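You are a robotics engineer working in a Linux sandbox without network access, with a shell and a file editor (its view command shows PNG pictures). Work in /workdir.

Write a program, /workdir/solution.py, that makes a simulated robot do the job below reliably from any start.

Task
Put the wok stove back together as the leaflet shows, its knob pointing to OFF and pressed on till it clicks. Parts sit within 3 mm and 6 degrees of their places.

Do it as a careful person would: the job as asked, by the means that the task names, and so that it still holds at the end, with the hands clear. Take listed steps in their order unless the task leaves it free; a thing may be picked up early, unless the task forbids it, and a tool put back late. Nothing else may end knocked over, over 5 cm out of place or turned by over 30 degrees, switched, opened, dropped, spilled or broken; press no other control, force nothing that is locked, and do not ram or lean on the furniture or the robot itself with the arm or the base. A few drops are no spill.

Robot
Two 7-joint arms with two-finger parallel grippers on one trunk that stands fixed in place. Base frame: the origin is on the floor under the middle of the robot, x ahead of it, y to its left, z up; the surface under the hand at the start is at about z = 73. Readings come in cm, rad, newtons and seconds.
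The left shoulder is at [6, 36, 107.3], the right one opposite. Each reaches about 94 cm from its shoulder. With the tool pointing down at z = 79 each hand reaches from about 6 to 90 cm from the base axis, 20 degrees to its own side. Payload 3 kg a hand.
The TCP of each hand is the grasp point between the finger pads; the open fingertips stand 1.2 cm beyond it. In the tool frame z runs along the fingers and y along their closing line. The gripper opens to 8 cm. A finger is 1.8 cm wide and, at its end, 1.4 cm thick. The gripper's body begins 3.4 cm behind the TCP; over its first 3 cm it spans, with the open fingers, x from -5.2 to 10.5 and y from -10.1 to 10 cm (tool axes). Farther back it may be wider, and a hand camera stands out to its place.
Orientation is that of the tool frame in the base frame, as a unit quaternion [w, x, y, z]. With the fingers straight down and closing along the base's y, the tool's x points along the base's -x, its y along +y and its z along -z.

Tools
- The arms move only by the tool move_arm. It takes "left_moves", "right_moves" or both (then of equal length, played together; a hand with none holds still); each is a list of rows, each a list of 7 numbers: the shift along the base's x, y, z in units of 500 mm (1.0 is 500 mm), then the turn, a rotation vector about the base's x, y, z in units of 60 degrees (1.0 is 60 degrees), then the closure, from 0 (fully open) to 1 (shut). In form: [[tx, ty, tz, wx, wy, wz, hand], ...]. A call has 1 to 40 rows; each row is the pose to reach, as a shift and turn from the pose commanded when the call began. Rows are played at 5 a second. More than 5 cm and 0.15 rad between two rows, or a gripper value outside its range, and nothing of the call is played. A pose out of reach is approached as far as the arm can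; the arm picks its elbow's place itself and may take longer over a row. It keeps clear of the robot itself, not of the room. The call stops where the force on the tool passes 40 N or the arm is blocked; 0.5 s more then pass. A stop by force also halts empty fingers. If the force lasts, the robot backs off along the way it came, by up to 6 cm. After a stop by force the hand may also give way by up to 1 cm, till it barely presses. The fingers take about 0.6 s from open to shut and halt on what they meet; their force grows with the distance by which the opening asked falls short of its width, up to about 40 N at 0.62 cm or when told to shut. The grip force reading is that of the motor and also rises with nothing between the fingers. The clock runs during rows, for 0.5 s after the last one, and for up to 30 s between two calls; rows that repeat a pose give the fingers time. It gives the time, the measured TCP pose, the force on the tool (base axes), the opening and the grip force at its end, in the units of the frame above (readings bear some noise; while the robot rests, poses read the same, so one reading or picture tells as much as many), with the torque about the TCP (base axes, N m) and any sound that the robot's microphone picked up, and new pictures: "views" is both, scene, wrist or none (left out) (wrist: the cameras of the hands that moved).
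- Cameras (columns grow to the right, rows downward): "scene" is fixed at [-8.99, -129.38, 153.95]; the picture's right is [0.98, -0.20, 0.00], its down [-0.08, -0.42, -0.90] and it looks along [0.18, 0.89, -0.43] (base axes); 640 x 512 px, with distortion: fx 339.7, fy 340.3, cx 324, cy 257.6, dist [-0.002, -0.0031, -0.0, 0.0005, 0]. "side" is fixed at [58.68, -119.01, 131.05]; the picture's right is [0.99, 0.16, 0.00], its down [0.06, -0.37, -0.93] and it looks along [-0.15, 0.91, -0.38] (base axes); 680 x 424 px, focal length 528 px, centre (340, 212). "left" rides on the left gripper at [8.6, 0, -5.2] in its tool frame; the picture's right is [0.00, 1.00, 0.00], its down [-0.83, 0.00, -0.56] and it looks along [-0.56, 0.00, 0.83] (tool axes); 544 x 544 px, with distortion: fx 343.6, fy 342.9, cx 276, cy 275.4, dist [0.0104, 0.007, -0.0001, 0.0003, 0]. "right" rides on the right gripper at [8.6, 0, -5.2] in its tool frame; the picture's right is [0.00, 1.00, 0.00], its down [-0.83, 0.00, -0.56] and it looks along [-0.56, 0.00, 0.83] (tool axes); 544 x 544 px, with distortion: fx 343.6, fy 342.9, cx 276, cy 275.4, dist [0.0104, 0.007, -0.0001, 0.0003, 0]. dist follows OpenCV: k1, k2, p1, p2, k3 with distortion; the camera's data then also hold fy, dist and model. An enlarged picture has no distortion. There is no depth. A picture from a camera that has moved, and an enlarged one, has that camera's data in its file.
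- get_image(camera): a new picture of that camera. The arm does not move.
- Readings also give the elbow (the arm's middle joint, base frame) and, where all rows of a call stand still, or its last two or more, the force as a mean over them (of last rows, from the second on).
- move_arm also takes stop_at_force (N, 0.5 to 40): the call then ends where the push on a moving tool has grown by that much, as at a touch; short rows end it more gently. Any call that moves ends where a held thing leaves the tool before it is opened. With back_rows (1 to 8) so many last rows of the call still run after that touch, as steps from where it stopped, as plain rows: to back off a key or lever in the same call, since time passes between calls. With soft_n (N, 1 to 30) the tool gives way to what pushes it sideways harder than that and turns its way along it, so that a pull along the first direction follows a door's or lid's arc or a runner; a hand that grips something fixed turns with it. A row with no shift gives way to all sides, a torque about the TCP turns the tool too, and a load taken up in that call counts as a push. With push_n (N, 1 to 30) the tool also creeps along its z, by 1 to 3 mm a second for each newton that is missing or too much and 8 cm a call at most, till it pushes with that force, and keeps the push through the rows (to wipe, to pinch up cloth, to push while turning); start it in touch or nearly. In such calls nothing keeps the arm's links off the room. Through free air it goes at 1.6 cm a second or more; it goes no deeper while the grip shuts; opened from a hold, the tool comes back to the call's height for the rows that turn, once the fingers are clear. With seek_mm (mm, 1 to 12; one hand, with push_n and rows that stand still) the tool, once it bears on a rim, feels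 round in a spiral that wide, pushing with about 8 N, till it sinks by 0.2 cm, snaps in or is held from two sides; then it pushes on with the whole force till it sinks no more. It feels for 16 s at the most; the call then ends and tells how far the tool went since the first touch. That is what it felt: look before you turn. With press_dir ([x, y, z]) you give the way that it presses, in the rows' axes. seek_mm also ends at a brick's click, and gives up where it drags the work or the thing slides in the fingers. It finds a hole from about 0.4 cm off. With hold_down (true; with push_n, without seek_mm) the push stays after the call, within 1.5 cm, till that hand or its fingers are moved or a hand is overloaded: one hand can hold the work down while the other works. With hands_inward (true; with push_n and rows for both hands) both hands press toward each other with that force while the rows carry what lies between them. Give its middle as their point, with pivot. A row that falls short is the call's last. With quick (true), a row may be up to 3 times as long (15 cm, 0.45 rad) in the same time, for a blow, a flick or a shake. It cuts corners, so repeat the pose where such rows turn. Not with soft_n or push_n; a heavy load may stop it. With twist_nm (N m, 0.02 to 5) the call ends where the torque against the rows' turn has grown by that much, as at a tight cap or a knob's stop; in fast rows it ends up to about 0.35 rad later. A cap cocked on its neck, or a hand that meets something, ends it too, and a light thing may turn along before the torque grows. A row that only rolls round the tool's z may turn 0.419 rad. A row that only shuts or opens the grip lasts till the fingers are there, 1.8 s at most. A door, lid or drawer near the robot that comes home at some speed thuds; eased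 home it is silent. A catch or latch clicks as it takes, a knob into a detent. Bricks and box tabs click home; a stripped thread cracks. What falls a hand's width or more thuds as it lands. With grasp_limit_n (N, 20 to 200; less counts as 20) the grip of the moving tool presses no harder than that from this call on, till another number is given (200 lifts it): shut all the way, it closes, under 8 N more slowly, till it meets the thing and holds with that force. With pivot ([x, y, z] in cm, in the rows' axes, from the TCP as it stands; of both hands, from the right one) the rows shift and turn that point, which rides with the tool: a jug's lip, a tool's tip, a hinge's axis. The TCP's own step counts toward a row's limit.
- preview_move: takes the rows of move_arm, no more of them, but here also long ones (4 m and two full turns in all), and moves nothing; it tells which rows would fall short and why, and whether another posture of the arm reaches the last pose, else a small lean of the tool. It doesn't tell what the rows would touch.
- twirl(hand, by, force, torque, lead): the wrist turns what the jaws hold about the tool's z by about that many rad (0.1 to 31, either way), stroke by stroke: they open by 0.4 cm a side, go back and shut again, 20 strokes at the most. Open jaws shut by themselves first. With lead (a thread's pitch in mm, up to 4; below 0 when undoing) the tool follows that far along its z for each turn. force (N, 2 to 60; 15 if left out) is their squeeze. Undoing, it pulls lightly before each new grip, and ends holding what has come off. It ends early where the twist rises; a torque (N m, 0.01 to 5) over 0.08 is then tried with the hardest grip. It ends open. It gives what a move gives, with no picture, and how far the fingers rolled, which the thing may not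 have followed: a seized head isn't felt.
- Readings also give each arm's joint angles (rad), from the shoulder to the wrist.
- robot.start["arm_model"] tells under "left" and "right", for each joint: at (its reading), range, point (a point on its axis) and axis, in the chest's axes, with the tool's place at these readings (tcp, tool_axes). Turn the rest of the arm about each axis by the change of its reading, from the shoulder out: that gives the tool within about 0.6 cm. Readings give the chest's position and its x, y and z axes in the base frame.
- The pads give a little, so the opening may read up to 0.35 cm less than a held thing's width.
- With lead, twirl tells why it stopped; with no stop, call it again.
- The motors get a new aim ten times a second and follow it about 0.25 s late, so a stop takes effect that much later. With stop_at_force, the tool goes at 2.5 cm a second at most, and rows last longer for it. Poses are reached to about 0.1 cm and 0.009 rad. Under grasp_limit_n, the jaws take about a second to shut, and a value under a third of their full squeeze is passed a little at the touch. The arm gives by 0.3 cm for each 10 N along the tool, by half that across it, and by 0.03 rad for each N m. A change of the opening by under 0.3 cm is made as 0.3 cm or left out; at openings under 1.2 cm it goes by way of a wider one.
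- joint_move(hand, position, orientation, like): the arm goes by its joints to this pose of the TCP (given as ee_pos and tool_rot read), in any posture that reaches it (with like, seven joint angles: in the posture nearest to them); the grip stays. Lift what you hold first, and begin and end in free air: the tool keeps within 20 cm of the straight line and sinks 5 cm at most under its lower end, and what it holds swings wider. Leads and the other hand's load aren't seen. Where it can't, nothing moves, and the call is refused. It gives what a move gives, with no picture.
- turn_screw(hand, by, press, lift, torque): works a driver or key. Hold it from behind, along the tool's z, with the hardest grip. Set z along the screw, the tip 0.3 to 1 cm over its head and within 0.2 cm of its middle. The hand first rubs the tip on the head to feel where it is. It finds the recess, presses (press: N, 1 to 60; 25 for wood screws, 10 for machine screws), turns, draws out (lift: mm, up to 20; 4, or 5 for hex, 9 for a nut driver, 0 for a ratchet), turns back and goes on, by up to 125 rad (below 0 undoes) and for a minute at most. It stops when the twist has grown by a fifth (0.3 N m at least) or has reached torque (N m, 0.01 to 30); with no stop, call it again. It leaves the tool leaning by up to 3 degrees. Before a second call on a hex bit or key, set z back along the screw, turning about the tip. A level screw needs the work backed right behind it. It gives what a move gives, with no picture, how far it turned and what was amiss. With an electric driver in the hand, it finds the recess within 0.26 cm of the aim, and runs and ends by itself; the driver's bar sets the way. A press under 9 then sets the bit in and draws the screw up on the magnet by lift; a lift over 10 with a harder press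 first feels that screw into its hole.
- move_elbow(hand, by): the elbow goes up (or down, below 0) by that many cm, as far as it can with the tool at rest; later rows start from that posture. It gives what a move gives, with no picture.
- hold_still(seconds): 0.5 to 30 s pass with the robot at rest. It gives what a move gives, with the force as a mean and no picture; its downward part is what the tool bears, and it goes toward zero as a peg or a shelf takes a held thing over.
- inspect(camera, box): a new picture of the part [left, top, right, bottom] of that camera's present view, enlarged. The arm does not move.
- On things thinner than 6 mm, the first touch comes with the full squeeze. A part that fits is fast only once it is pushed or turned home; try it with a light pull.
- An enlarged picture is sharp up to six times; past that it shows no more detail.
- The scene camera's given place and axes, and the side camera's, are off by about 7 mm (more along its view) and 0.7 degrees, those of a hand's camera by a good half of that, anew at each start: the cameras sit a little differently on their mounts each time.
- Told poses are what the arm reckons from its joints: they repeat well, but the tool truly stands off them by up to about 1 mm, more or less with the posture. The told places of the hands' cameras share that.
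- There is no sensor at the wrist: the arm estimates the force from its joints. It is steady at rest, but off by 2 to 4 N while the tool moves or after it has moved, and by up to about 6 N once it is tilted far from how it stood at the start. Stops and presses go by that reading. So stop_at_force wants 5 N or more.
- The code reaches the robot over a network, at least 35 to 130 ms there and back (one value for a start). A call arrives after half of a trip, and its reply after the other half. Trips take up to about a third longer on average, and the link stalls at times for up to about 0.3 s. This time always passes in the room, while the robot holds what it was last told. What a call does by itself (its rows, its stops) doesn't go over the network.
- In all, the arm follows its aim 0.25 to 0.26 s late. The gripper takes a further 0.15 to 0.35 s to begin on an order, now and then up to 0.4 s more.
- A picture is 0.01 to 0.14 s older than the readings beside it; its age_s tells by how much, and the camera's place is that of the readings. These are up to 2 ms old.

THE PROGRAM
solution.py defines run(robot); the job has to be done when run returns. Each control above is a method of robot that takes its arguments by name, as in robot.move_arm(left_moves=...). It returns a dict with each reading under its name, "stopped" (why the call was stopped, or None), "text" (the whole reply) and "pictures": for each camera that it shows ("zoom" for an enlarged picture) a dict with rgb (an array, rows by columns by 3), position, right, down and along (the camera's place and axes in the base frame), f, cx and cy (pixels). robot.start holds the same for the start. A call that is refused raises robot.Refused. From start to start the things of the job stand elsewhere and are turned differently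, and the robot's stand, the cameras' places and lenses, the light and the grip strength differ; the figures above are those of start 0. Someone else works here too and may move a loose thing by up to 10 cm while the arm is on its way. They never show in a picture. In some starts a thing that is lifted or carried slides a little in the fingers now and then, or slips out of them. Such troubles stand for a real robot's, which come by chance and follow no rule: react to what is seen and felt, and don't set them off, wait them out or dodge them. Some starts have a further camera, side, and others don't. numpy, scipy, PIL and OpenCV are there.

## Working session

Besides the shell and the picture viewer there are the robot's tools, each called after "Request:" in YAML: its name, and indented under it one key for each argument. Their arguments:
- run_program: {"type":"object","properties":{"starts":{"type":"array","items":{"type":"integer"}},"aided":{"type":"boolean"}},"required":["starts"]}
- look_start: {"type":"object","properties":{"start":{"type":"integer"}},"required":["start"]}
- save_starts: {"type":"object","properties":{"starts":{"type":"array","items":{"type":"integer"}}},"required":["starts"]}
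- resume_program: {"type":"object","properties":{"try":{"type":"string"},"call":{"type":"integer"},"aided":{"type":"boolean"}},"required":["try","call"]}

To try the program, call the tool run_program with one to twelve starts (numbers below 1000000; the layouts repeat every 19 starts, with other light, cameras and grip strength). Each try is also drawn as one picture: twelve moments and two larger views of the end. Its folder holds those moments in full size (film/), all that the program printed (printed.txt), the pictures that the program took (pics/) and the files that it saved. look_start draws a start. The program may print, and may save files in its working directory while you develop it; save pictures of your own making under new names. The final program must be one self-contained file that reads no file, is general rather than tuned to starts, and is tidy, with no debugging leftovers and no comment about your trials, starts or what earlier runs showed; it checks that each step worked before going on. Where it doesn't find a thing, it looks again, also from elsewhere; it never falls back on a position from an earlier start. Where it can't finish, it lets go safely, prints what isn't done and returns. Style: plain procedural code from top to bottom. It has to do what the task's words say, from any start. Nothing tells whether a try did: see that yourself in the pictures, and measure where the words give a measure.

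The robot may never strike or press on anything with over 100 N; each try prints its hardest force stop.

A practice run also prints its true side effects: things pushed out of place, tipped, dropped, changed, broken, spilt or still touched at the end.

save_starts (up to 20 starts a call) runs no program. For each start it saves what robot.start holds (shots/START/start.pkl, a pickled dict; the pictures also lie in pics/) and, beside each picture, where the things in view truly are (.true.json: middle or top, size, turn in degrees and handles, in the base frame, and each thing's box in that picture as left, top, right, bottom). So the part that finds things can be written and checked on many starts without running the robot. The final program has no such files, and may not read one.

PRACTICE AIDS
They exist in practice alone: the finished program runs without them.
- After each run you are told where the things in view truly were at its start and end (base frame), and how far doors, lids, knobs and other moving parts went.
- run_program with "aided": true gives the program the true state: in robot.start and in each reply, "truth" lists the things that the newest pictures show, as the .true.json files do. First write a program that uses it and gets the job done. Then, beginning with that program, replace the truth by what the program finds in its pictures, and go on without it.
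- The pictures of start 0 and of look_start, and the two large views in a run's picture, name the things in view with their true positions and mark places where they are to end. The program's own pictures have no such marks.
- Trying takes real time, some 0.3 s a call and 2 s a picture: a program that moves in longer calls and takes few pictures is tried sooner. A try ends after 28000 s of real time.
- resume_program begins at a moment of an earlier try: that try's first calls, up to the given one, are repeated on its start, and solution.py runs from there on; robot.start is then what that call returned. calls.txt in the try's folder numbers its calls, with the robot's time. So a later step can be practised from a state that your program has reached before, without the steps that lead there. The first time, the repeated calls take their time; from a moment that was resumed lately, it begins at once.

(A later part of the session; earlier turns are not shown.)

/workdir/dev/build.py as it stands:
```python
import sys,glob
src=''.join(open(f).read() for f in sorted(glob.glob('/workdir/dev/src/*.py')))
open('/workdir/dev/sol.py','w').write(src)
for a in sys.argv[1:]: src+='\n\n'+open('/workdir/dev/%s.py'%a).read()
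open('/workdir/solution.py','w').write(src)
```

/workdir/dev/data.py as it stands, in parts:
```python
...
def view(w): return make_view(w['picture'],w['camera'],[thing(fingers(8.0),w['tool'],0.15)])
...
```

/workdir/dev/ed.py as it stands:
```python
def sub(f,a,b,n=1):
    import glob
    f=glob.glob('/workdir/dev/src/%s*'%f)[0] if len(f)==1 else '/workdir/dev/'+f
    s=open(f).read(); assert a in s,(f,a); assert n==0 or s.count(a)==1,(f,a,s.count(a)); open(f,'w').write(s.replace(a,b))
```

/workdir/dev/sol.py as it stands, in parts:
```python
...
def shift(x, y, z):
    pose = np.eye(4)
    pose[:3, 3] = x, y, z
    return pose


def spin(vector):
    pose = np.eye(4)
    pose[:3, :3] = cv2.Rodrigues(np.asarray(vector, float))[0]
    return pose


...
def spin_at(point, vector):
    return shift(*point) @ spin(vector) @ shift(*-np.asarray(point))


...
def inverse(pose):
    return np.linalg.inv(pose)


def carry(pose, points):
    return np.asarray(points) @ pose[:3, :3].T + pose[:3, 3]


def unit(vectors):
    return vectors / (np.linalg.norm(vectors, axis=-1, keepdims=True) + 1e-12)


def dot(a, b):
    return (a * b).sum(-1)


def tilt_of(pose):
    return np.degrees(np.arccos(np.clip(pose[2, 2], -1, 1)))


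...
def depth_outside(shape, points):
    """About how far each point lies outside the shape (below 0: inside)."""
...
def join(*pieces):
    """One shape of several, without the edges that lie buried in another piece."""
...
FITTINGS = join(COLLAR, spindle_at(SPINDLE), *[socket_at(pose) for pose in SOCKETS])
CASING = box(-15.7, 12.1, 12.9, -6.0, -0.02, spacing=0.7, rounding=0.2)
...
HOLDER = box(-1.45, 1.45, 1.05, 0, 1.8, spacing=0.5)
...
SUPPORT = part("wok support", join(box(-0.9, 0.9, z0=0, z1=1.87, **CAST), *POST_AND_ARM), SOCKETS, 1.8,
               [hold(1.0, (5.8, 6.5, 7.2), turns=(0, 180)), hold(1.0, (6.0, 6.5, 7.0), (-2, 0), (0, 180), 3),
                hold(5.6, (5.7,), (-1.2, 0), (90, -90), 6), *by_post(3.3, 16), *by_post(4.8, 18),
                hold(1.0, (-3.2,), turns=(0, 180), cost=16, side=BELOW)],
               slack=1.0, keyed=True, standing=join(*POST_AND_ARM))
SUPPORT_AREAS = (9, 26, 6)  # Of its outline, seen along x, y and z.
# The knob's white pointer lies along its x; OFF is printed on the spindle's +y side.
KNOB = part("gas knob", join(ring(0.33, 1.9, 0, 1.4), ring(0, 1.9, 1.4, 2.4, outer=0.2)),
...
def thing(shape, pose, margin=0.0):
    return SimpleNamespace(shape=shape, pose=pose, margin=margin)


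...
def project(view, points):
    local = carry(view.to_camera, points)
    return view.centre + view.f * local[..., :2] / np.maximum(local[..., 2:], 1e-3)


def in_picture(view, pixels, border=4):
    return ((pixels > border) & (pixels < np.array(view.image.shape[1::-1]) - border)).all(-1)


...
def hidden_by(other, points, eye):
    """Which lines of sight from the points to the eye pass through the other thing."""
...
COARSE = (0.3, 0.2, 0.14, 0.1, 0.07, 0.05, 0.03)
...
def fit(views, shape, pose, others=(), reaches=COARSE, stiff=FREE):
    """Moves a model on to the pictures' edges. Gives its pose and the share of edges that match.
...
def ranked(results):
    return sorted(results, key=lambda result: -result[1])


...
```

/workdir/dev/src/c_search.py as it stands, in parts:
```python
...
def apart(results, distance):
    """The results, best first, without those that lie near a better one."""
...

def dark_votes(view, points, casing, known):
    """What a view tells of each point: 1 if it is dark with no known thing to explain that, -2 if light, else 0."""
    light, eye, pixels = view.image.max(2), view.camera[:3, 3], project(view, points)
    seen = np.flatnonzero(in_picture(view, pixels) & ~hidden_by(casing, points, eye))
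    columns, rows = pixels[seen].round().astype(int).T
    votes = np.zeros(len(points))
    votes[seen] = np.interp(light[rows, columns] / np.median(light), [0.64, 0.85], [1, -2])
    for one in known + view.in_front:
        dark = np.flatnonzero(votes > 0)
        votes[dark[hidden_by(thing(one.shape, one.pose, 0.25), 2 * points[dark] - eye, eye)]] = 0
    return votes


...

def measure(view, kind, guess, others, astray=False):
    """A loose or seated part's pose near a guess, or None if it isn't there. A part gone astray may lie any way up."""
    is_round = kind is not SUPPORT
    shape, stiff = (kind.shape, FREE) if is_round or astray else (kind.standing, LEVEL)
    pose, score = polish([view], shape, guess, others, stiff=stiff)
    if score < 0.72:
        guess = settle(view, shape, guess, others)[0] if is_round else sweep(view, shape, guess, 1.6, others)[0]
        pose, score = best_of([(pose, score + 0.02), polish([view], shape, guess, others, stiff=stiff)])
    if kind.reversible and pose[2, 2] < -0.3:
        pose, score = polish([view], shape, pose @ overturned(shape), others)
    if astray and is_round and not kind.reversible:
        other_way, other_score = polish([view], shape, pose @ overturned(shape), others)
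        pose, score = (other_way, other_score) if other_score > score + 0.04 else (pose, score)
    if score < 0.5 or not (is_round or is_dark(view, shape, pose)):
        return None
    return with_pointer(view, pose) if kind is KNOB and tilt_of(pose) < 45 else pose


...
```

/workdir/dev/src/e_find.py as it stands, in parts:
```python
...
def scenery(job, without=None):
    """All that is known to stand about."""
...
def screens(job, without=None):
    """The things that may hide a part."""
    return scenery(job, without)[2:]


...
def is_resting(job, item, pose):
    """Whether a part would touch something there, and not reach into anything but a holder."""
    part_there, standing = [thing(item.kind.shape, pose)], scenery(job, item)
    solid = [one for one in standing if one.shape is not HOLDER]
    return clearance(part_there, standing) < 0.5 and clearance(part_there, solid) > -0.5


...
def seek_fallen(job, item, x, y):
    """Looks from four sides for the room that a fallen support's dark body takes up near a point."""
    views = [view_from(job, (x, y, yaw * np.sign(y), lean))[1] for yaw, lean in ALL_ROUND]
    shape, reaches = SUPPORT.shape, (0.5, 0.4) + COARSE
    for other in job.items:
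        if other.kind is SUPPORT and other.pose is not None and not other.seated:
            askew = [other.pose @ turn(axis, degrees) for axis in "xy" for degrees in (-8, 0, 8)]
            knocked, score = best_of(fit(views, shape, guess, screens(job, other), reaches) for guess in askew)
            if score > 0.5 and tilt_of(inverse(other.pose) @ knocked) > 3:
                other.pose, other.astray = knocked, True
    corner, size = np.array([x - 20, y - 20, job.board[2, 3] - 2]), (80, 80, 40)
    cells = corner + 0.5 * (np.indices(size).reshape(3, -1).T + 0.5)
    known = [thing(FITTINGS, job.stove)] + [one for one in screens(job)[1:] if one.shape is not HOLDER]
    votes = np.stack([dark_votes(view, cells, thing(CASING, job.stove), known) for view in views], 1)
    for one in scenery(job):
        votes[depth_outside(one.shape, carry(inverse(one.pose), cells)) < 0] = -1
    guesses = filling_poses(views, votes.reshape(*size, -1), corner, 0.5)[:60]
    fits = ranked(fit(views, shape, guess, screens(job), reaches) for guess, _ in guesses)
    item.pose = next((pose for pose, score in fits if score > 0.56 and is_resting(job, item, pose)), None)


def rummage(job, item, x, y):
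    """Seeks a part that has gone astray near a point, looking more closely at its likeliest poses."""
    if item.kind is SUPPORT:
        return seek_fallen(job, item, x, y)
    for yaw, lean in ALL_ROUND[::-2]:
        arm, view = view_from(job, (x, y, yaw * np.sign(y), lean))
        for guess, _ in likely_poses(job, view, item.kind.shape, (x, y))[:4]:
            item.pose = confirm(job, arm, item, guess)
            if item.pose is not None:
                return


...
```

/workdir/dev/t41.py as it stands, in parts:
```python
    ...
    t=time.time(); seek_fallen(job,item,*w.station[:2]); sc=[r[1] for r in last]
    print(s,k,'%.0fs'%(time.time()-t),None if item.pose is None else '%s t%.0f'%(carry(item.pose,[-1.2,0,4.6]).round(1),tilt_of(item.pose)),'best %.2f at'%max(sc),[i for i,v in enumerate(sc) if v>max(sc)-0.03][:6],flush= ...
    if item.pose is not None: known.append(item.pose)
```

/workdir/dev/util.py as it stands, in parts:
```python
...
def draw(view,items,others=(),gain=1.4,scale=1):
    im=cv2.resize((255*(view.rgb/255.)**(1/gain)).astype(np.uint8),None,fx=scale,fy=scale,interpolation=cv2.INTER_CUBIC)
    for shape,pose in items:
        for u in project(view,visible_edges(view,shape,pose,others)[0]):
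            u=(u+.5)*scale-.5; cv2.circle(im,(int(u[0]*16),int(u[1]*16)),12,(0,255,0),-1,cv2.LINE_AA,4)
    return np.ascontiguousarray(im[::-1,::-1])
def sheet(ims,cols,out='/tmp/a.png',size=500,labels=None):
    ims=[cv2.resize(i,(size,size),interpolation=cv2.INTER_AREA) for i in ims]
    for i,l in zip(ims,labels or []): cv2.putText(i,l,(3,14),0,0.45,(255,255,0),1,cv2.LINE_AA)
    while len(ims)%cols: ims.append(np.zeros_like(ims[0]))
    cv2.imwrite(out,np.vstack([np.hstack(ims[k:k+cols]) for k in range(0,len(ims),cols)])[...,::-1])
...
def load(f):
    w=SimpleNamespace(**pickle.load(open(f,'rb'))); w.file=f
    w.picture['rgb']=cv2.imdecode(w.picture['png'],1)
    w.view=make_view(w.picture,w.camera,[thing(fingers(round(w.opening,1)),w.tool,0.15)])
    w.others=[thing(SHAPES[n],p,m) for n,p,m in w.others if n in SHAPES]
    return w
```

```bash
cd /workdir/dev; cat > t44.py <<'E'
from util import *
C=pickle.load(open('/tmp/fall_cache.pkl','rb'))
KEY=np.array([[0,0,0],[0.6,0,9],[-4,0,7]])
plane=np.mgrid[-5.2:3:0.8,0:1,-1.3:11:0.9].reshape(3,-1).T
depth=depth_outside(SUPPORT.shape,plane); body=plane[depth<-0.15]; middle=body.mean(0)
def walk(votes,corner,eyes,area,n=4000,steps=60,seed=0,thr=3):
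    chance=np.random.default_rng(seed); tot=votes if votes.ndim==3 else votes.sum(3)
    likely=corner+0.5*(np.argwhere(tot>=min(thr,tot.max()))+0.5)
    states,best=np.hstack([chance.choice(likely,n),chance.normal(0,0.5,(n,4))]),np.full(n,-np.inf)
    for step in np.geomspace(1.2,0.1,steps):
        tried=states+step*chance.normal(0,[1,1,1,.17,.17,.17,.17],states.shape); tried[:,3:]=unit(tried[:,3:])
        places,axes=tried[:,None,:3],Rotation.from_quat(tried[:,3:]).as_matrix()
        cells=(places+(body-middle)@axes.transpose(0,2,1)-corner)/0.5
        g=votes[tuple(cells.astype(int).clip(0,np.array(votes.shape[:3])-1).T)].mean(0)
        score=dot(g,abs(unit(eyes-places)@axes)@SUPPORT_AREAS) if area else g
        states[score>=best],best=tried[score>=best],np.maximum(score,best)
    o=np.argsort(-best); axes=Rotation.from_quat(states[o,3:]).as_matrix()
    return states[o,None,:3]+(KEY-middle)@axes.transpose(0,2,1)
def first_hit(keys,T,sep,foot):
    t=carry(T,KEY); kept=np.zeros((0,3,3))
    for k in keys:
        d=np.linalg.norm((kept-k)[:,0,:2],axis=1) if foot else np.linalg.norm(kept-k,axis=2).max(1)
        if (d>sep).all():
            kept=np.concatenate([kept,k[None]])
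            if np.linalg.norm(k-t,axis=1).max()<1.3: return len(kept)
            if len(kept)>400: break
    return 999
def binary(c,th=0.76):
    v=np.where(c['R']<th,1.,-2.); v[(v>0)&c['X']]=0; v[c['H']]=0; return v
def soft(c,a,b):
    v=np.interp(c['R'].astype('f4'),[a,b],[1,-2]); v[(v>0)&c['X']]=0; v[c['H']]=0; return v
def summed(c,v): v=v.sum(3).clip(-1,None); v[c['S']]=-3; return v
def per(c,v): v=v.copy(); v[c['S']]=-1; return v
if __name__=='__main__':
  V={'A':lambda c:(summed(c,binary(c)),0,3),'B':lambda c:(per(c,binary(c)),1,2),'As':lambda c:(summed(c,soft(c,.66,.9)),0,2),'Bs':lambda c:(per(c,soft(c,.66,.9)),1,2)}
  for c in C:
    out=[]
    for n,f in V.items():
        v,area,thr=f(c); keys=walk(v,c['corner'],c['eyes'],area,thr=thr)
        out.append('%s %3d %3d'%(n,first_hit(keys,c['T'],0.5,1),first_hit(keys,c['T'],1.2,0)))
    print('%-16s'%str(c['name']),' | '.join(out),flush=True)
E
OMP_NUM_THREADS=1 python3 t44.py
```

```text
(109, 1)         A 999 128 | B   6  12 | As 999 140 | Bs   4   4
(126, 1)         A   2   6 | B   5   3 | As   1   1 | Bs   1   1
(126, 2)         A 999   4 | B   4   2 | As 999   3 | Bs   1   1
(126, 3)         A  49  51 | B 310 999 | As   3   3 | Bs 294 999
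(126, 4)         A   1   1 | B   5   4 | As   1   1 | Bs   1   1
(104, 1)         A   6   4 | B   1   1 | As   1   1 | Bs   1   1
(104, 2)         A   1   1 | B   1   1 | As   1   1 | Bs   1   1
(104, 3)         A   3   3 | B   1   1 | As   1   1 | Bs   1   1
(110, 1)         A   1   1 | B   2   2 | As   1   1 | Bs   3   2
(110, 2)         A   5   4 | B   3   5 | As   1   1 | Bs   1   1
(110, 3)         A   1   1 | B   1   1 | As   1   1 | Bs   1   1
(110, 4)         A   7  16 | B 999 219 | As   1   1 | Bs 999  54
(115, 1)         A   3   3 | B   4   5 | As   3   3 | Bs   7   3
(119, 1)         A   1   1 | B   1   1 | As   1   1 | Bs   1   1
(119, 2)         A   1   1 | B   1   1 | As   1   1 | Bs   1   1
(119, 3)         A  13  18 | B   2   2 | As  12  24 | Bs   2   2
(128, 1)         A   2  11 | B 999   2 | As   1   1 | Bs   1   1
(128, 2)         A   1   1 | B   1   1 | As   1   1 | Bs   1   1
(128, 3)         A   1   1 | B   1   1 | As   1   1 | Bs   1   1
(128, 4)         A   2   2 | B   1   1 | As   1   1 | Bs   1   1
(104, '054/0')   A 999 999 | B 999 999 | As 999 999 | Bs 999 999
(104, '054/1')   A 999 999 | B 999 999 | As 999 223 | Bs 999 999
(104, '054/2')   A 999 999 | B 999 999 | As 999 999 | Bs 999 999
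(104, '054/3')   A 999 999 | B 999 999 | As 999 999 | Bs 999 999
(104, '054/4')   A 999 999 | B 999 999 | As 999 999 | Bs 999 999
```

```bash
cd /workdir/dev; cat > /tmp/v.py <<'E'
import sys; sys.path.insert(0,'/workdir/dev')
from t44 import *
c=[c for c in C if c['name'][1]=='054/0'][0]
ws=[load(f) for f in c['fs']]; ims=[]
for w in ws:
    px=project(w.view,carry(c['T'],middle)).astype(int)
    for items in ([],[(SUPPORT.shape,c['T'])]):
        im=draw(w.view,items,w.others[2:],scale=3)[::-1,::-1]; x,y=(3*px).clip(220,3*544-220)
        ims.append(im[y-220:y+220,x-220:x+220][::-1,::-1].copy())
sheet(ims,4,size=400)
idx=tuple(((carry(c['T'],body)-c['corner'])/0.5).astype(int).T)
print(c['R'][idx].T.astype(float).round(2)); print(c['X'][idx].T*1); print(c['H'][idx].T*1);print(c['S'][idx]*1); print(c['T'])
E
python3 /tmp/v.py
```

```text
[[0.68 0.7  0.71 0.46 0.54 0.37 0.59 0.47 0.49 0.42 0.42 0.41 0.39 0.37 0.37 0.38 0.37 0.5  0.47 0.5  0.58 0.41 0.39 0.37 0.38 0.4  0.37 0.56 0.58
  0.59 0.6  0.51 0.54 0.57 0.57]
 [0.6  0.47 0.47 0.55 0.62 0.63 0.47 0.47 0.62 0.59 0.63 0.62 0.63 0.63 0.48 0.62 0.62 0.47 0.63 0.63 0.61 0.62 0.63 0.56 0.62 0.62 0.59 0.62 0.63
  0.62 0.62 0.62 0.62 0.59 0.59]
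 [0.5  0.44 0.54 0.48 0.55 0.46 0.41 0.59 0.55 0.6  0.6  0.58 0.37 0.36 0.43 0.41 0.44 0.58 0.6  0.59 0.65 0.64 0.47 0.62 0.5  0.45 0.6  0.6  0.63
  0.62 0.5  0.63 0.53 0.59 0.6 ]
 [0.64 0.54 0.62 0.63 0.64 0.65 0.63 0.61 0.6  0.62 0.62 0.62 0.64 0.64 0.55 0.65 0.62 0.6  0.62 0.62 0.62 0.64 0.64 0.63 0.64 0.6  0.63 0.61 0.62
  0.64 0.64 0.65 0.64 0.63 0.63]]
[[0 0 0 0 0 0 0 0 0 1 1 1 0 0 0 0 0 0 1 1 1 1 0 0 0 0 0 1 1 1 0 0 0 0 0]
 [0 0 0 0 0 0 0 0 0 1 0 0 0 0 0 0 0 1 1 1 1 0 0 0 0 0 0 1 0 0 0 0 0 0 0]
 [1 1 0 0 0 0 0 1 1 1 1 1 1 0 0 0 0 1 1 1 1 1 1 0 0 0 0 1 1 1 0 0 0 0 0]
 [0 0 0 0 0 0 0 0 0 0 1 1 0 0 0 0 0 0 0 0 1 0 0 0 0 0 0 1 0 0 0 0 0 0 0]]
[[0 0 0 0 0 0 0 0 0 0 0 0 0 0 0 0 0 0 0 0 0 0 0 0 0 0 0 0 0 0 0 0 0 0 0]
 [0 0 0 0 0 0 0 0 0 0 0 0 0 0 0 0 0 0 0 0 0 0 0 0 0 0 0 0 0 0 0 0 0 0 0]
 [1 1 0 0 0 0 0 0 0 0 0 0 0 0 0 0 0 0 0 0 0 0 0 0 0 0 0 0 0 0 0 0 0 0 0]
 [0 0 0 0 0 0 0 0 0 0 0 0 0 0 0 0 0 0 0 0 0 0 0 0 0 0 0 0 0 0 0 0 0 0 0]]
[1 1 1 1 1 0 1 0 0 0 0 0 0 0 0 0 0 0 0 0 0 0 0 0 0 0 0 0 0 0 0 0 0 0 0]
[[ 0.55 -0.3   0.78 57.01]
 [-0.21 -0.95 -0.22 27.11]
 [ 0.81 -0.04 -0.58 79.67]
 [ 0.    0.    0.    1.  ]]
```

View /tmp/a.png

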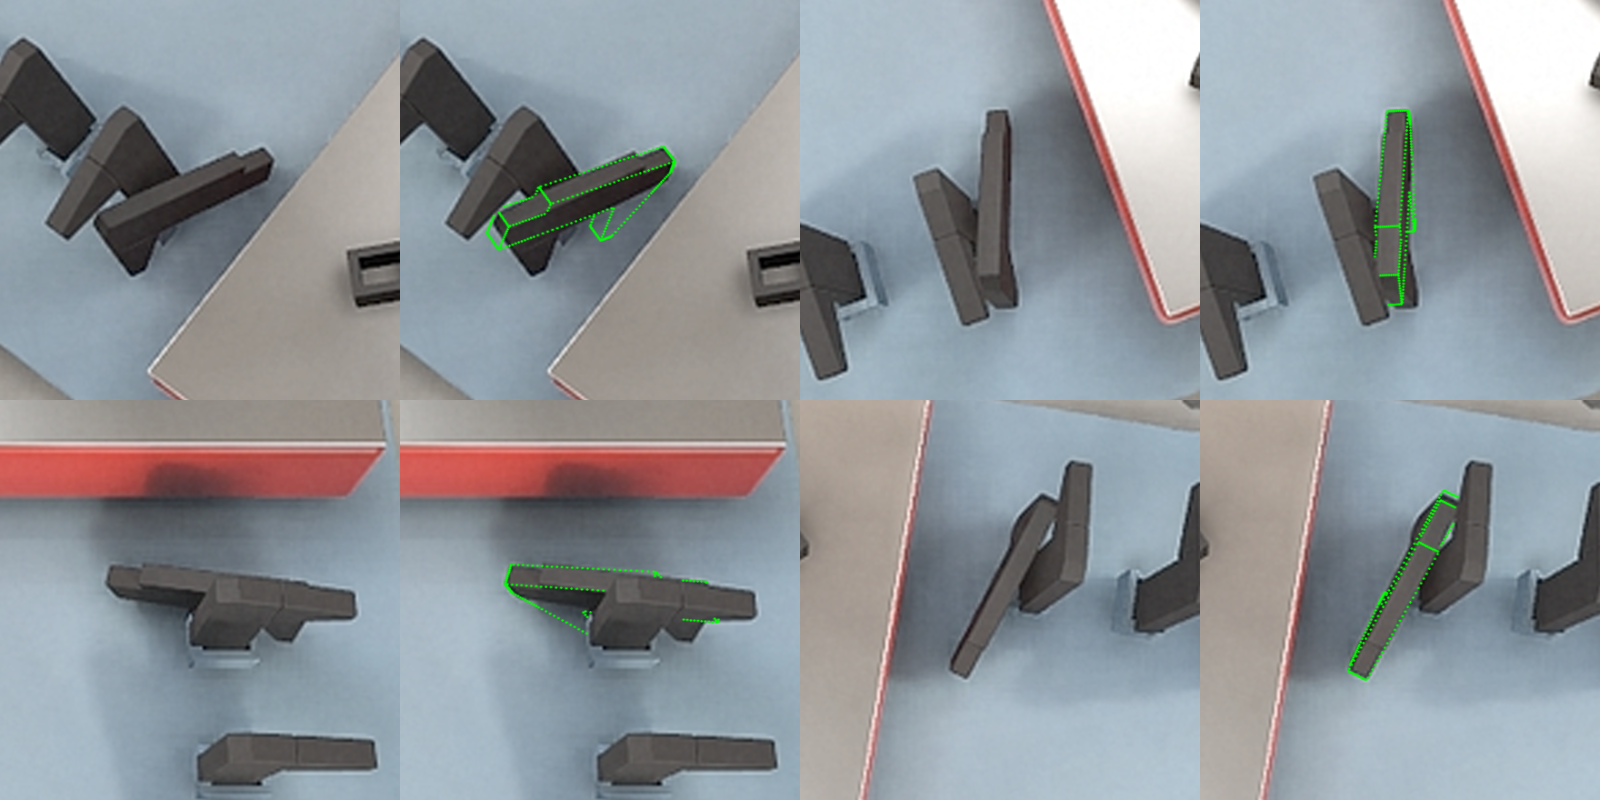

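```bash
cd /workdir/dev; cat > /tmp/v.py <<'E'
import sys; sys.path.insert(0,'/workdir/dev')
from t44 import *
c=[c for c in C if c['name'][1]=='054/0'][0]
ws=[load(f) for f in c['fs']]; ims=[]; views=[w.view for w in ws]; oth=[o for o in ws[0].others if o.pose[2,3]>0][2:]
rng=np.random.default_rng(0)
T0=c['T']@spin_at([0.4,0,4.5],[np.pi,0,0])
r=ranked(fit(views,SUPPORT.shape,shift(*rng.normal(0,1,3))@spin_at(carry(T0,middle),rng.normal(0,.25,3))@T0,oth,(1,.7,.5,.4)+COARSE) for _ in range(200))
for p,s in r[:4]: print(s,carry(p,[-1.2,0,4.6]),tilt_of(p))
T=r[0][0]
for w in ws:
    px=project(w.view,carry(T,middle)).astype(int)
    for items in ([],[(SUPPORT.shape,T)]):
        im=draw(w.view,items,w.others[2:],scale=3)[::-1,::-1]; x,y=(3*px).clip(220,3*544-220)
        ims.append(im[y-220:y+220,x-220:x+220][::-1,::-1].copy())
sheet(ims,4,size=400)
idx=tuple(((carry(T,body)-c['corner'])/0.5).astype(int).T)
print(c['R'][idx].T.astype(float).round(2)); print(c['X'][idx].T*1); print(c['H'][idx].T*1);print(c['S'][idx]*1); print(T)
for c in C:
    if isinstance(c['name'][1],str): c['T']=T
pickle.dump(C,open('/tmp/fall_cache.pkl','wb'))
E
python3 /tmp/v.py
```

```text
0.8397362656577688 [60.11 26.17 75.86] 63.96796432892267
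0.8397080551078883 [60.11 26.17 75.86] 63.96826068401586
0.839625298307942 [60.11 26.17 75.86] 63.96750409538875
0.8391490937701215 [60.11 26.17 75.86] 63.96642347537491
[[0.38 0.4  0.39 0.4  0.4  0.4  0.42 0.37 0.38 0.39 0.37 0.39 0.4  0.41 0.41 0.43 0.59 0.57 0.4  0.54 0.37 0.49 0.41 0.51 0.5  0.43 0.47 0.58 0.59
  0.59 0.59 0.5  0.57 0.58 0.5 ]
 [0.47 0.47 0.52 0.53 0.53 0.51 0.47 0.59 0.62 0.57 0.48 0.63 0.54 0.63 0.59 0.63 0.51 0.59 0.58 0.62 0.56 0.62 0.62 0.63 0.63 0.57 0.47 0.62 0.62
  0.62 0.62 0.63 0.62 0.63 0.49]
 [0.49 0.51 0.53 0.52 0.54 0.6  0.54 0.6  0.43 0.41 0.57 0.37 0.65 0.57 0.6  0.53 0.6  0.6  0.6  0.53 0.62 0.37 0.64 0.61 0.59 0.57 0.59 0.6  0.63
  0.61 0.62 0.64 0.6  0.6  0.59]
 [0.56 0.61 0.51 0.63 0.54 0.61 0.61 0.63 0.61 0.64 0.54 0.64 0.56 0.62 0.62 0.61 0.6  0.63 0.56 0.64 0.63 0.64 0.64 0.61 0.62 0.57 0.61 0.64 0.65
  0.64 0.64 0.63 0.61 0.61 0.56]]
[[0 0 0 0 0 0 0 0 0 0 0 0 1 1 0 0 0 0 0 0 0 0 1 1 1 0 0 0 0 0 1 1 1 1 0]
 [0 0 0 0 0 0 0 0 0 0 0 0 0 0 0 0 0 0 0 0 0 0 0 1 1 0 0 0 0 0 0 0 1 1 1]
 [1 1 1 1 1 1 1 0 0 0 0 1 1 1 1 1 1 0 0 0 0 0 1 1 1 1 1 0 0 0 1 1 1 1 1]
 [0 0 0 0 0 0 0 0 0 0 0 0 0 1 0 0 0 0 0 0 0 0 0 1 0 0 0 0 0 0 0 0 1 0 1]]
[[0 0 0 0 0 0 0 0 0 0 0 0 0 0 0 0 0 0 0 0 0 0 0 0 0 0 0 0 0 0 0 0 0 0 0]
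 [0 0 0 0 0 0 0 0 0 0 0 0 0 0 0 0 0 0 0 0 0 0 0 0 0 0 0 0 0 0 0 0 0 0 0]
 [0 0 0 0 0 0 0 0 0 0 0 0 0 0 0 0 0 0 0 0 0 0 0 0 0 0 0 0 0 0 0 0 0 0 0]
 [0 0 0 0 0 0 0 0 0 0 0 0 0 0 0 0 0 0 0 0 0 0 0 0 0 0 0 0 0 0 0 0 0 0 0]]
[0 0 0 0 0 0 0 0 0 0 0 0 0 0 0 0 0 0 0 0 0 0 0 0 0 0 0 0 0 0 0 0 0 0 0]
[[ 0.42  0.27 -0.87 64.6 ]
 [-0.12  0.96  0.24 24.92]
 [ 0.9  -0.    0.44 74.92]
 [ 0.    0.    0.    1.  ]]
```

View /tmp/a.png

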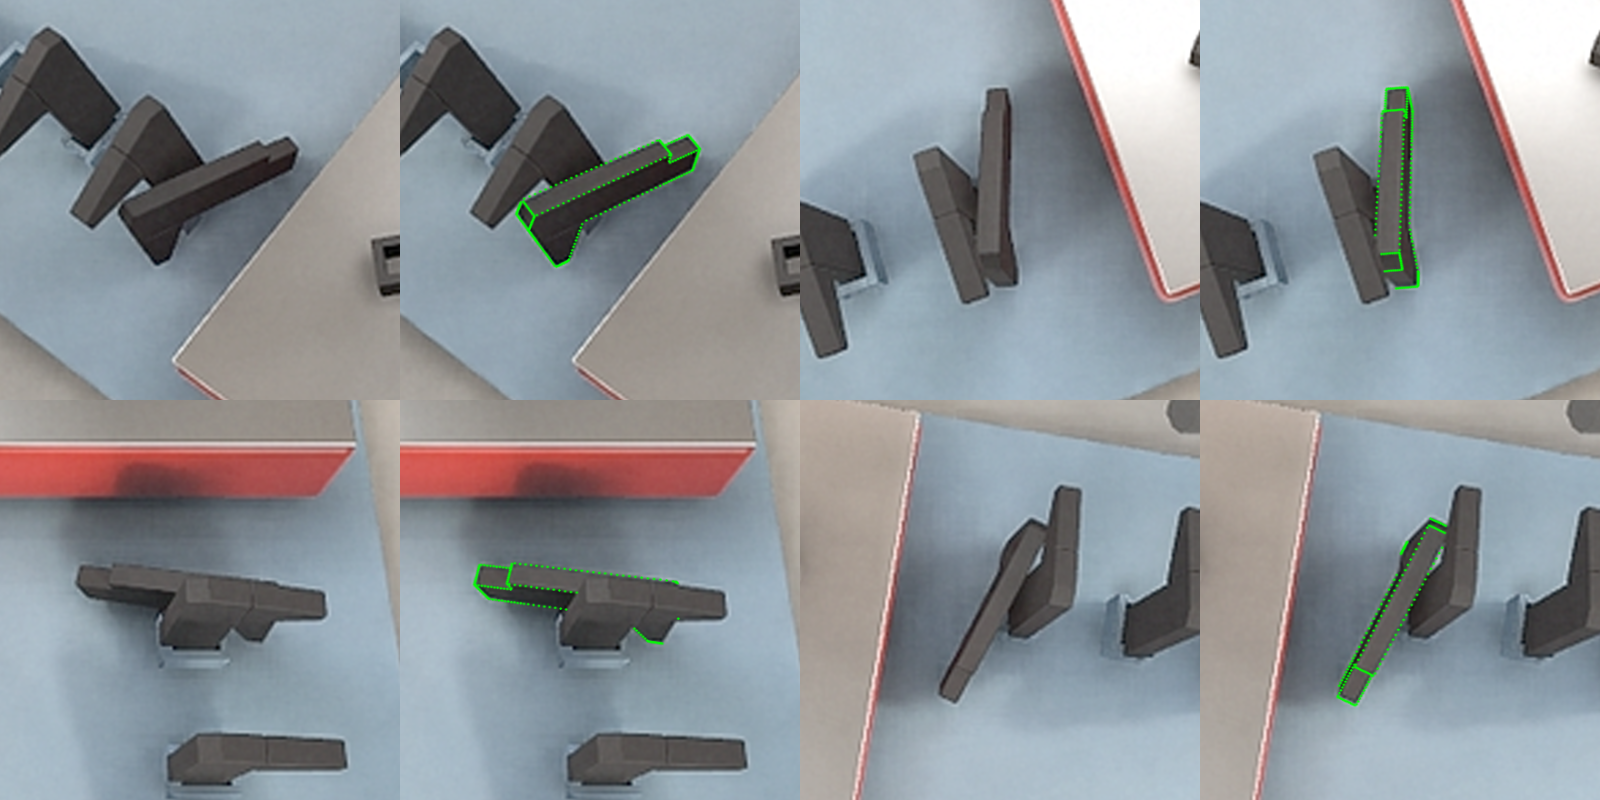

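```bash
cd /workdir/dev; cat > t45.py <<'E'
from t44 import *
def sc(v,c,T,area):
    g=v[tuple(((carry(T,body)-c['corner'])/0.5).astype(int).clip(0,[79,79,39]).T)].mean(0)
    return dot(g,abs(unit(c['eyes']-carry(T,middle))@T[:3,:3])@SUPPORT_AREAS) if area else g
def kept(c,v,val=1):
    v=v.copy(); return v
def sx(c,a,b,x):
    v=np.interp(c['R'].astype('f4'),[a,b],[1,-2]); v[(v>0)&c['X']]*=x; v[c['H']]=0; return v
def summed2(c,v,lo,s): v=v.sum(3).clip(lo,None); v[c['S']]=s; return v
V={'As':lambda c:(summed(c,soft(c,.66,.9)),0,2),'Ax.5':lambda c:(summed(c,sx(c,.66,.9,.5)),0,2),'A64':lambda c:(summed(c,sx(c,.64,.84,.4)),0,2),'A64c':lambda c:(summed2(c,sx(c,.64,.84,.4),-3,-3),0,2),'Bs':lambda c:(per(c,soft(c,.66,.9)),1,2)}
for c in C:
    out=[]
    for n,f in V.items():
        v,area,thr=f(c); keys=walk(v,c['corner'],c['eyes'],area,thr=thr)
        out.append('%s %3d'%(n,first_hit(keys,c['T'],1.2,0)))
    print('%-16s'%str(c['name']),' | '.join(out),flush=True)
E
OMP_NUM_THREADS=1 python3 t45.py
```

```text
(109, 1)         As 140 | Ax.5 213 | A64  57 | A64c  69 | Bs   4
(126, 1)         As   1 | Ax.5   1 | A64   2 | A64c   3 | Bs   1
(126, 2)         As   3 | Ax.5   7 | A64   4 | A64c   7 | Bs   1
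(126, 3)         As   3 | Ax.5  17 | A64   1 | A64c   1 | Bs 999
(126, 4)         As   1 | Ax.5   1 | A64   1 | A64c   1 | Bs   1
(104, 1)         As   1 | Ax.5   1 | A64   1 | A64c   1 | Bs   1
(104, 2)         As   1 | Ax.5   1 | A64   1 | A64c   1 | Bs   1
(104, 3)         As   1 | Ax.5   1 | A64   1 | A64c   1 | Bs   1
(110, 1)         As   1 | Ax.5   1 | A64   1 | A64c   1 | Bs   2
(110, 2)         As   1 | Ax.5   1 | A64   1 | A64c   1 | Bs   1
(110, 3)         As   1 | Ax.5   1 | A64   1 | A64c   1 | Bs   1
(110, 4)         As   1 | Ax.5   1 | A64   1 | A64c   1 | Bs  54
(115, 1)         As   3 | Ax.5   1 | A64   1 | A64c   2 | Bs   3
(119, 1)         As   1 | Ax.5   2 | A64   1 | A64c   1 | Bs   1
(119, 2)         As   1 | Ax.5   1 | A64   1 | A64c   1 | Bs   1
(119, 3)         As  24 | Ax.5  22 | A64   8 | A64c   7 | Bs   2
(128, 1)         As   1 | Ax.5   1 | A64   1 | A64c   1 | Bs   1
(128, 2)         As   1 | Ax.5   1 | A64   1 | A64c   3 | Bs   1
(128, 3)         As   1 | Ax.5   1 | A64   1 | A64c   1 | Bs   1
(128, 4)         As   1 | Ax.5   1 | A64   1 | A64c   1 | Bs   1
(104, '054/0')   As  12 | Ax.5   1 | A64   1 | A64c   2 | Bs  36
(104, '054/1')   As   7 | Ax.5   2 | A64   1 | A64c   1 | Bs  40
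(104, '054/2')   As   2 | Ax.5   2 | A64   1 | A64c   1 | Bs 122
(104, '054/3')   As 999 | Ax.5 999 | A64 999 | A64c  20 | Bs 191
(104, '054/4')   As 999 | Ax.5 999 | A64 999 | A64c 999 | Bs 999
```

```bash
cd /workdir/dev; python3 - <<'E'
from ed import sub
s=open('src/c_search.py').read()
a=s.index('def dark_votes'); b=s.index('def measure(view')
new='''def dark_votes(view, points, screening, known):
    """What a view tells of each point: 1 if it is dark, less if a known thing explains that, -2 if it is light."""
    light, eye, pixels = view.image.max(2), view.camera[:3, 3], project(view, points)
    seen = np.flatnonzero(in_picture(view, pixels))
    for one in screening + view.in_front:
        seen = seen[~hidden_by(one, points[seen], eye)]
    columns, rows = pixels[seen].round().astype(int).T
    votes = np.zeros(len(points))
    votes[seen] = np.interp(light[rows, columns] / np.median(light), [0.64, 0.84], [1, -2])
    dark = np.flatnonzero(votes > 0)
    explained = [hidden_by(thing(one.shape, one.pose, 0.25), 2 * points[dark] - eye, eye) for one in known]
    votes[dark[np.any(explained, 0)]] *= 0.4
    return votes


def filling_poses(votes, corner, cell):
    """Poses in which a support's body would gather most votes from a grid, by many random walks; best first."""
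    chance = np.random.default_rng(0)
    plane = np.mgrid[-3.6:1.5:0.8, 0:1, 0.5:9:0.9].reshape(3, -1).T
    body = plane[depth_outside(SUPPORT.shape, plane) < -0.15]
    middle = body.mean(0)
    likely = corner + cell * (np.argwhere(votes >= min(2, votes.max())) + 0.5)
    states, best = np.hstack([chance.choice(likely, 6000), chance.normal(0, 0.5, (6000, 4))]), np.full(6000, -np.inf)
    for step in np.geomspace(1.2, 0.1, 60):
        tried = states + step * chance.normal(0, [1, 1, 1, 0.17, 0.17, 0.17, 0.17], states.shape)
        tried[:, 3:] = unit(tried[:, 3:])
        points = tried[:, None, :3] + (body - middle) @ Rotation.from_quat(tried[:, 3:]).inv().as_matrix()
        score = votes[tuple(((points - corner) / cell).astype(int).clip(0, np.array(votes.shape) - 1).T)].mean(0)
        states[score >= best], best = tried[score >= best], np.maximum(score, best)
    poses = [shift(*state[:3]) @ spin(Rotation.from_quat(state[3:]).as_rotvec()) @ shift(*-middle) for state in states]
    return apart(ranked(zip(poses, best))[:2000], 0.5)


'''
open('src/c_search.py','w').write(s[:a]+new+s[b:])
sub('a','''SUPPORT_AREAS = (9, 26, 6)  # Of its outline, seen along x, y and z.
''','')
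s=open('src/e_find.py').read()
a=s.index('    corner, size = np.array([x - 20'); b=s.index('def rummage')
new='''    corner, size = np.array([x - 20, y - 20, job.board[2, 3] - 2]), (80, 80, 40)
    cells = corner + 0.5 * (np.indices(size).reshape(3, -1).T + 0.5)
    light = [thing(CASING, job.stove)] + [thing(HOLDER, pose) for pose in job.holders]
    dark = [thing(FITTINGS, job.stove)] + [one for one in screens(job)[1:] if one.shape is not HOLDER]
    votes = sum(dark_votes(view, cells, light, dark) for view in views).clip(-1, None)
    for one in scenery(job):
        votes[depth_outside(one.shape, carry(inverse(one.pose), cells)) < 0] = -3
    guesses = filling_poses(votes.reshape(size), corner, 0.5)[:100]
    fits = ranked(fit(views, shape, guess, screens(job), reaches) for guess, _ in guesses)
    item.pose = next((pose for pose, score in fits if score > 0.56 and is_resting(job, item, pose)), None)


'''
open('src/e_find.py','w').write(s[:a]+new+s[b:])
E
python3 build.py; sed -i "s/'best %.2f at'%max(sc),/'best %.2f at'%max(sc),'2nd %.2f'%max([v for p,v in last if np.linalg.norm(carry(p-real(last)[0][0],[[0,0,0],[-4,0,7]]))>2]+[0]),/" t41.py; OMP_NUM_THREADS=1 timeout 570 python3 t41.py
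```

```text
109 1 16s None best 0.45 at 2nd 0.41 [20, 25]
126 1 16s [58.5 17.4 78.9] t1 best 0.74 at 2nd 0.48 [0, 1, 4, 5, 8, 9]
126 2 15s [66.6 15.5 74.8] t91 best 0.78 at 2nd 0.47 [1, 3, 9]
126 3 13s [57.3 33.5 79.1] t21 best 0.75 at 2nd 0.58 [0, 27, 31, 52, 64]
126 4 15s [58.3 23.4 78.8] t9 best 0.73 at 2nd 0.47 [0, 1, 4, 7, 10, 13]
104 1 15s [68.7 27.2 74.8] t90 best 0.79 at 2nd 0.42 [0, 1, 2, 3, 5, 24]
104 2 15s [56.7 33.7 76.6] t78 best 0.79 at 2nd 0.56 [0, 1, 2, 5, 6]
104 3 16s [58.6 23.2 78.3] t30 best 0.76 at 2nd 0.46 [0, 1, 2, 3, 4, 6]
104 4 16s [60.  24.8 80.4] t10 best 0.71 at 2nd 0.49 [0, 1, 2, 3, 4]
110 1 14s [64.8 12.7 78.5] t25 best 0.71 at 2nd 0.53 [0, 1, 3, 7, 10, 11]
110 2 16s [64.9 14.2 78.4] t33 best 0.73 at 2nd 0.44 [0, 1, 2, 8]
110 3 16s [58.6 28.9 78.8] t5 best 0.74 at 2nd 0.50 [0, 1, 2, 5, 11, 13]
110 4 15s [60.1 17.  76.2] t71 best 0.78 at 2nd 0.56 [0, 1, 2, 5, 6]
115 1 15s [63.6 22.4 78.7] t0 best 0.75 at 2nd 0.49 [0, 2, 5, 7, 8, 10]
119 1 15s [67.1 21.2 79.1] t29 best 0.71 at 2nd 0.39 [0, 2, 3, 4, 8, 9]
119 2 15s [82.3 12.6 85.9] t0 best 0.73 at 2nd 0.47 [0, 1, 2, 3, 5, 6]
119 3 15s [65.5 29.7 75.5] t103 best 0.80 at 2nd 0.44 [4, 6, 9, 50, 58]
128 1 15s [73.  18.8 74.6] t91 best 0.70 at 2nd 0.43 [0, 1, 2, 3, 10, 11]
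128 2 16s [68.2 24.1 74.5] t91 best 0.72 at 2nd 0.36 [0, 1, 33, 81]
128 3 16s [58.7 15.8 78.7] t1 best 0.66 at 2nd 0.50 [0, 2, 3, 4, 5, 6]
128 4 16s [41.4  9.1 73.3] t88 best 0.71 at 2nd 0.44 [0, 1, 2, 3, 5, 8]
104 054/0 15s [60.1 26.2 75.9] t64 best 0.84 at 2nd 0.44 [0, 2, 3, 9]
104 054/1 16s [60.1 26.2 75.9] t64 best 0.82 at 2nd 0.52 [0, 2, 3, 4, 13]
104 054/2 14s [60.1 26.1 75.9] t64 best 0.81 at 2nd 0.52 [0, 1, 5]
104 054/3 14s [60.1 26.1 75.9] t65 best 0.81 at 2nd 0.51 [29, 53]
104 054/4 14s None best 0.41 at 2nd 0.38 [19]
```

```bash
cd /workdir/dev; python3 - <<'E'
from ed import sub
sub('e','score > 0.56 and is_resting','score > 0.61 and is_resting')
E
python3 build.py debug supdrop; cat debug.py
```

```text
import pickle,time,functools
np.set_printoptions(precision=2,suppress=True,linewidth=190)
DBG=SimpleNamespace(n=0,calls=0,job=None,clock=0,save=True,force=0)
_LOG=open('log.txt','w')
def _say(*a): print('[%d %.0fs]'%(DBG.calls,DBG.clock),*a,file=_LOG,flush=True)
def _p(P): return 'None' if P is None else '%s t%.1f h%.1f'%(P[:3,3],tilt_of(P),heading_of(P[:3,0]))
def _draw(view,items,name):
    im=(255*(view.rgb/255.)**(1/1.3)).astype(np.uint8)
    for shape,pose,others in items:
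        for u in project(view,visible_edges(view,shape,pose,others)[0]):
            cv2.circle(im,(int(u[0]*16),int(u[1]*16)),12,(0,255,0),-1,cv2.LINE_AA,4)
    cv2.imwrite('d%03d_%s.jpg'%(DBG.calls,name.replace(' ','_')),im[::-1,::-1,::-1])
_NAMES={id(v):k for k,v in list(globals().items()) if k.isupper() and hasattr(v,'edges')}
_NAMES.update({id(k.shape):k.name for k in LEAFLET_ORDER})
def _keep(view,name,guess,pose,others,**k):
    p=view.raw[0]; q={a:p[a] for a in('f','cx','cy')}; q['png']=cv2.imencode('.png',p['rgb'])[1]
    arm=DBG.arm
    pickle.dump(dict(picture=q,camera=view.camera,tool=arm.tool,opening=arm.opening,hand=arm.hand,name=name,guess=guess,pose=pose,held=arm.load is not None,
        others=[(_NAMES.get(id(o.shape)),o.pose,o.margin) for o in others],**k),open('v%03d_%s.pkl'%(DBG.calls,name.replace(' ','_')),'wb'))
def _wrap(name):
    def deco(f):
        old=globals()[name]
        globals()[name]=lambda *a,**k: f(old,*a,**k)
    return deco
class _Robot:
    def __init__(s,r): s.r=r; s.start=r.start; s.Refused=r.Refused
    def __getattr__(s,n):
        f=getattr(s.r,n)
        def g(**k):
            r=f(**k); DBG.calls+=1; DBG.clock=r.get('clock',DBG.clock)
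            if r.get('stopped') : _say('STOP',r['stopped'],{h:r[h+'_force'] for h in HANDS if h+'_moves' in k})
            for key in r:
                if 'out of reach' in key: _say('SHORT',key[:5],str(r[key])[:120])
                if 'sound' in key or 'hear' in key: _say('SOUND',key,r[key])
            return r
        return g
@_wrap('run')
def _(old,robot): t=time.process_time(); old(_Robot(robot)); _say('cpu',round(time.process_time()-t))
@_wrap('make_view')
def _(old,picture,camera,in_front):
    v=old(picture,camera,in_front); v.raw=(picture,camera,in_front[0].pose); return v
@_wrap('look')
def _(old,arm,*a,**k): DBG.arm=arm; return old(arm,*a,**k)
@_wrap('polish')
def _(old,*a,**k):
    r=old(*a,**k); DBG.scores.append(round(r[1],2)); DBG.poses.append(r); return r
def _m(old,view,kind,guess,others,*a,**k):
    DBG.scores=[]; DBG.poses=[]; r=old(view,kind,guess,others,*a)
    if k: others=[]
    if not DBG.poses:
        Q=guess if r is None else r; DBG.poses=[(Q,0)]; DBG.scores=[round(fit([view],kind.shape,Q,others,FINE[3:])[1],2)]
    P=best_of(DBG.poses)[0] if r is None else r
    _say('  measure',kind.name,DBG.scores,'OK' if r is not None else 'NO',_p(P),'moved',(P-guess)[:3,3],'%.1fdeg'%tilt_of(inverse(guess)@P))
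    _keep(view,kind.name,guess,P,others,standing=not k.get('held'),score=max(DBG.scores))
    _draw(view,[(kind.shape,P,others)],kind.name)
    return r
_wrap('measure')(_m)
_wrap('measure_held')(lambda *a: _m(*a,held=True))
@_wrap('feel_plate')
def _(old,job,arm): z=job.stove[2,3]; old(job,arm); _say('rise %.2f'%(job.stove[2,3]-z))
@_wrap('refit_stove')
def _(old,view,pose,others,*a):
    r=old(view,pose,others,*a)
    if others: _keep(view,'stove',pose,r[0],others)
    if others: _say('  stove %.2f'%r[1],_p(r[0]),'moved',(r[0]-pose)[:3,3]); _draw(view,[(STOVE,r[0],others)],'stove')
    return r
@_wrap('calibrate')
def _(old,job,arm): DBG.job=job; old(job,arm); _say('calibrated',arm.hand,_p(job.stove),arm.mount_error[:3,3])
@_wrap('survey')
def _(old,job,station): _say('survey',station); old(job,station); _say('missing',[i.kind.name for i in job.items if i.pose is None])
@_wrap('plan_move')
def _(old,job,item,seat,*a):
    t=time.process_time(); r=old(job,item,seat,*a)
    if r is None: _say('plan',item.kind.name,None)
    else:
        P=item.pose@r.grasp
        _say('plan',item.kind.name,r.arm.hand,'w%.1f'%r.width,'cost %.1f yaw %.0f lean %.0f'%(r.cost,yaw_of(r.arm,P),180-tilt_of(r.grasp)),r.grasp[:3,3],'reach %.1f (%.1fs)'%(spare_reach(r.arm,P),time.process_time()-t))
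    return r
@_wrap('pick_up')
def _(old,job,item,*a):
    r=old(job,item,*a); _say('PICKED' if r else 'PICK FAILED',item.kind.name,r and r.opening); return r
@_wrap('lower')
def _(old,arm,goal,*a):
    r=old(arm,goal,*a); _say('lower short %.2f'%r,'off',(inverse(goal@arm.load.pose)@arm.tool@arm.load.pose)[:3,3],'yaw %.0f reach %.1f'%(yaw_of(arm,goal),spare_reach(arm,goal))); return r
@_wrap('press')
def _(old,arm,goal,*a):
    DBG.trace=[]; r=old(arm,goal,*a); _say('press',' '.join('%s%s'%((t-goal)[:3,3],f) for t,f in DBG.trace[-3:]),len(DBG.trace)); return r
DBG.trace=[]
@_wrap('play')
def _(old,arm,*a,**k):
    o=arm.opening
    try: r=old(arm,*a,**k)
    except Dropped: _say('DROPPED at',_p(arm.tool),'picked at',DBG.picked); raise
    DBG.trace.append((arm.tool,arm.force))
    if arm.load is None: DBG.picked=arm.tool[:3,3]
    if arm.load is not None and abs(o-arm.opening)>0.06 and arm.asked==0: _say('OPENING CHANGED',o,arm.opening,_p(arm.tool))
    return r
@_wrap('is_seated')
def _(old,job,item,*a):
    r=old(job,item,*a); _say('SEATED' if r else 'NOT SEATED',item.kind.name,_p(inverse(job.stove@item.seat)@item.pose)); return r
def _note(name):
    @_wrap(name)
    def _(old,*a,**k):
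        _say('BEGIN',name); r=old(*a,**k); _say('END',name,r); return r
for _n in('make_room','check_rings','unwind','stand_on_board','set_aside','hook_and_drag','drag_out','press_with_tips','nudge'): _note(_n)
@_wrap('hand_over')
def _(old,job,arm,stops): _say('BEGIN hand_over',arm.hand); r=old(job,arm,stops); _say('END hand_over',r.hand); return r
@_wrap('rummage')
def _(old,job,item,*station):
    DBG.wide=True; DBG.item=item; t=time.process_time(); old(job,item,*station); DBG.wide=False; _say('END rummage',item.kind.name,np.array(station),_p(item.pose),'%.0fs'%(time.process_time()-t))
@_wrap('view_from')
def _(old,job,station):
    arm,view=old(job,station)
    if getattr(DBG,'wide',0): _keep(view,'wide '+DBG.item.kind.name,None,None,scenery(job),station=station,stove=job.stove,board=job.board)
    return arm,view
```

Request:
run_program:
  starts: [104]

```text
start 104: the program ran to its end; ended at 1549 s after 689 calls; force stops 0; side effects: none; picture: runs/055_start104/film.png
truly, at the start (base frame, cm): drip pan middle [73.2, 37.6, 75.0], turned 14.0 degrees; burner base middle [77.8, -12.5, 76.5], turned -90.0 degrees; flame ring middle [76.0, -27.4, 74.9], turned -4.0 degrees; ring cap middle [63.8, -25.5, 74.9], turned -90.0 degrees; burner crown middle [66.3, -12.5, 75.5], turned -90.0 degrees; centre cap middle [52.5, -10.4, 75.0], turned -32.0 degrees; wok support middle [58.6, 44.0, 78.8], turned 0.0 degrees; wok support middle [58.6, 38.5, 78.8], turned 0.0 degrees; wok support middle [58.6, 33.0, 78.8], turned 0.0 degrees; wok support middle [58.6, 27.5, 78.8], turned 0.0 degrees; gas knob middle [45.3, -18.6, 74.2], turned -124.0 degrees; wok stove middle [67.9, 8.0, 78.6], turned -90.0 degrees; blue draining board middle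 [67.3, 8.0, 74.5], turned -90.0 degrees; stove leaflet middle [94.3, -22.0, 86.3], turned -90.0 degrees
truly, at the end (base frame, cm): drip pan middle [69.1, 7.9, 82.0], turned 20.0 degrees; burner base middle [69.2, 8.0, 83.6], turned -90.0 degrees; flame ring middle [69.3, 8.0, 84.3], turned -4.0 degrees; ring cap middle [69.2, 8.0, 85.0], turned -59.0 degrees; burner crown middle [69.2, 8.0, 85.5], turned -90.0 degrees; centre cap middle [69.1, 8.0, 86.9], turned -31.0 degrees; wok support middle [62.8, 1.7, 85.8], turned -135.0 degrees; wok support middle [62.5, 14.4, 83.0], turned -45.0 degrees; wok support middle [75.4, 1.7, 85.8], turned -45.0 degrees; wok support middle [75.5, 14.4, 85.8], turned 45.0 degrees; gas knob middle [45.3, -18.6, 74.2], turned -124.0 degrees; green tray middle [42.3, -68.5, 74.5], turned -90.0 degrees
Not done: the wok support could not be brought into its seat. Still to go on: wok support, gas knob.
```

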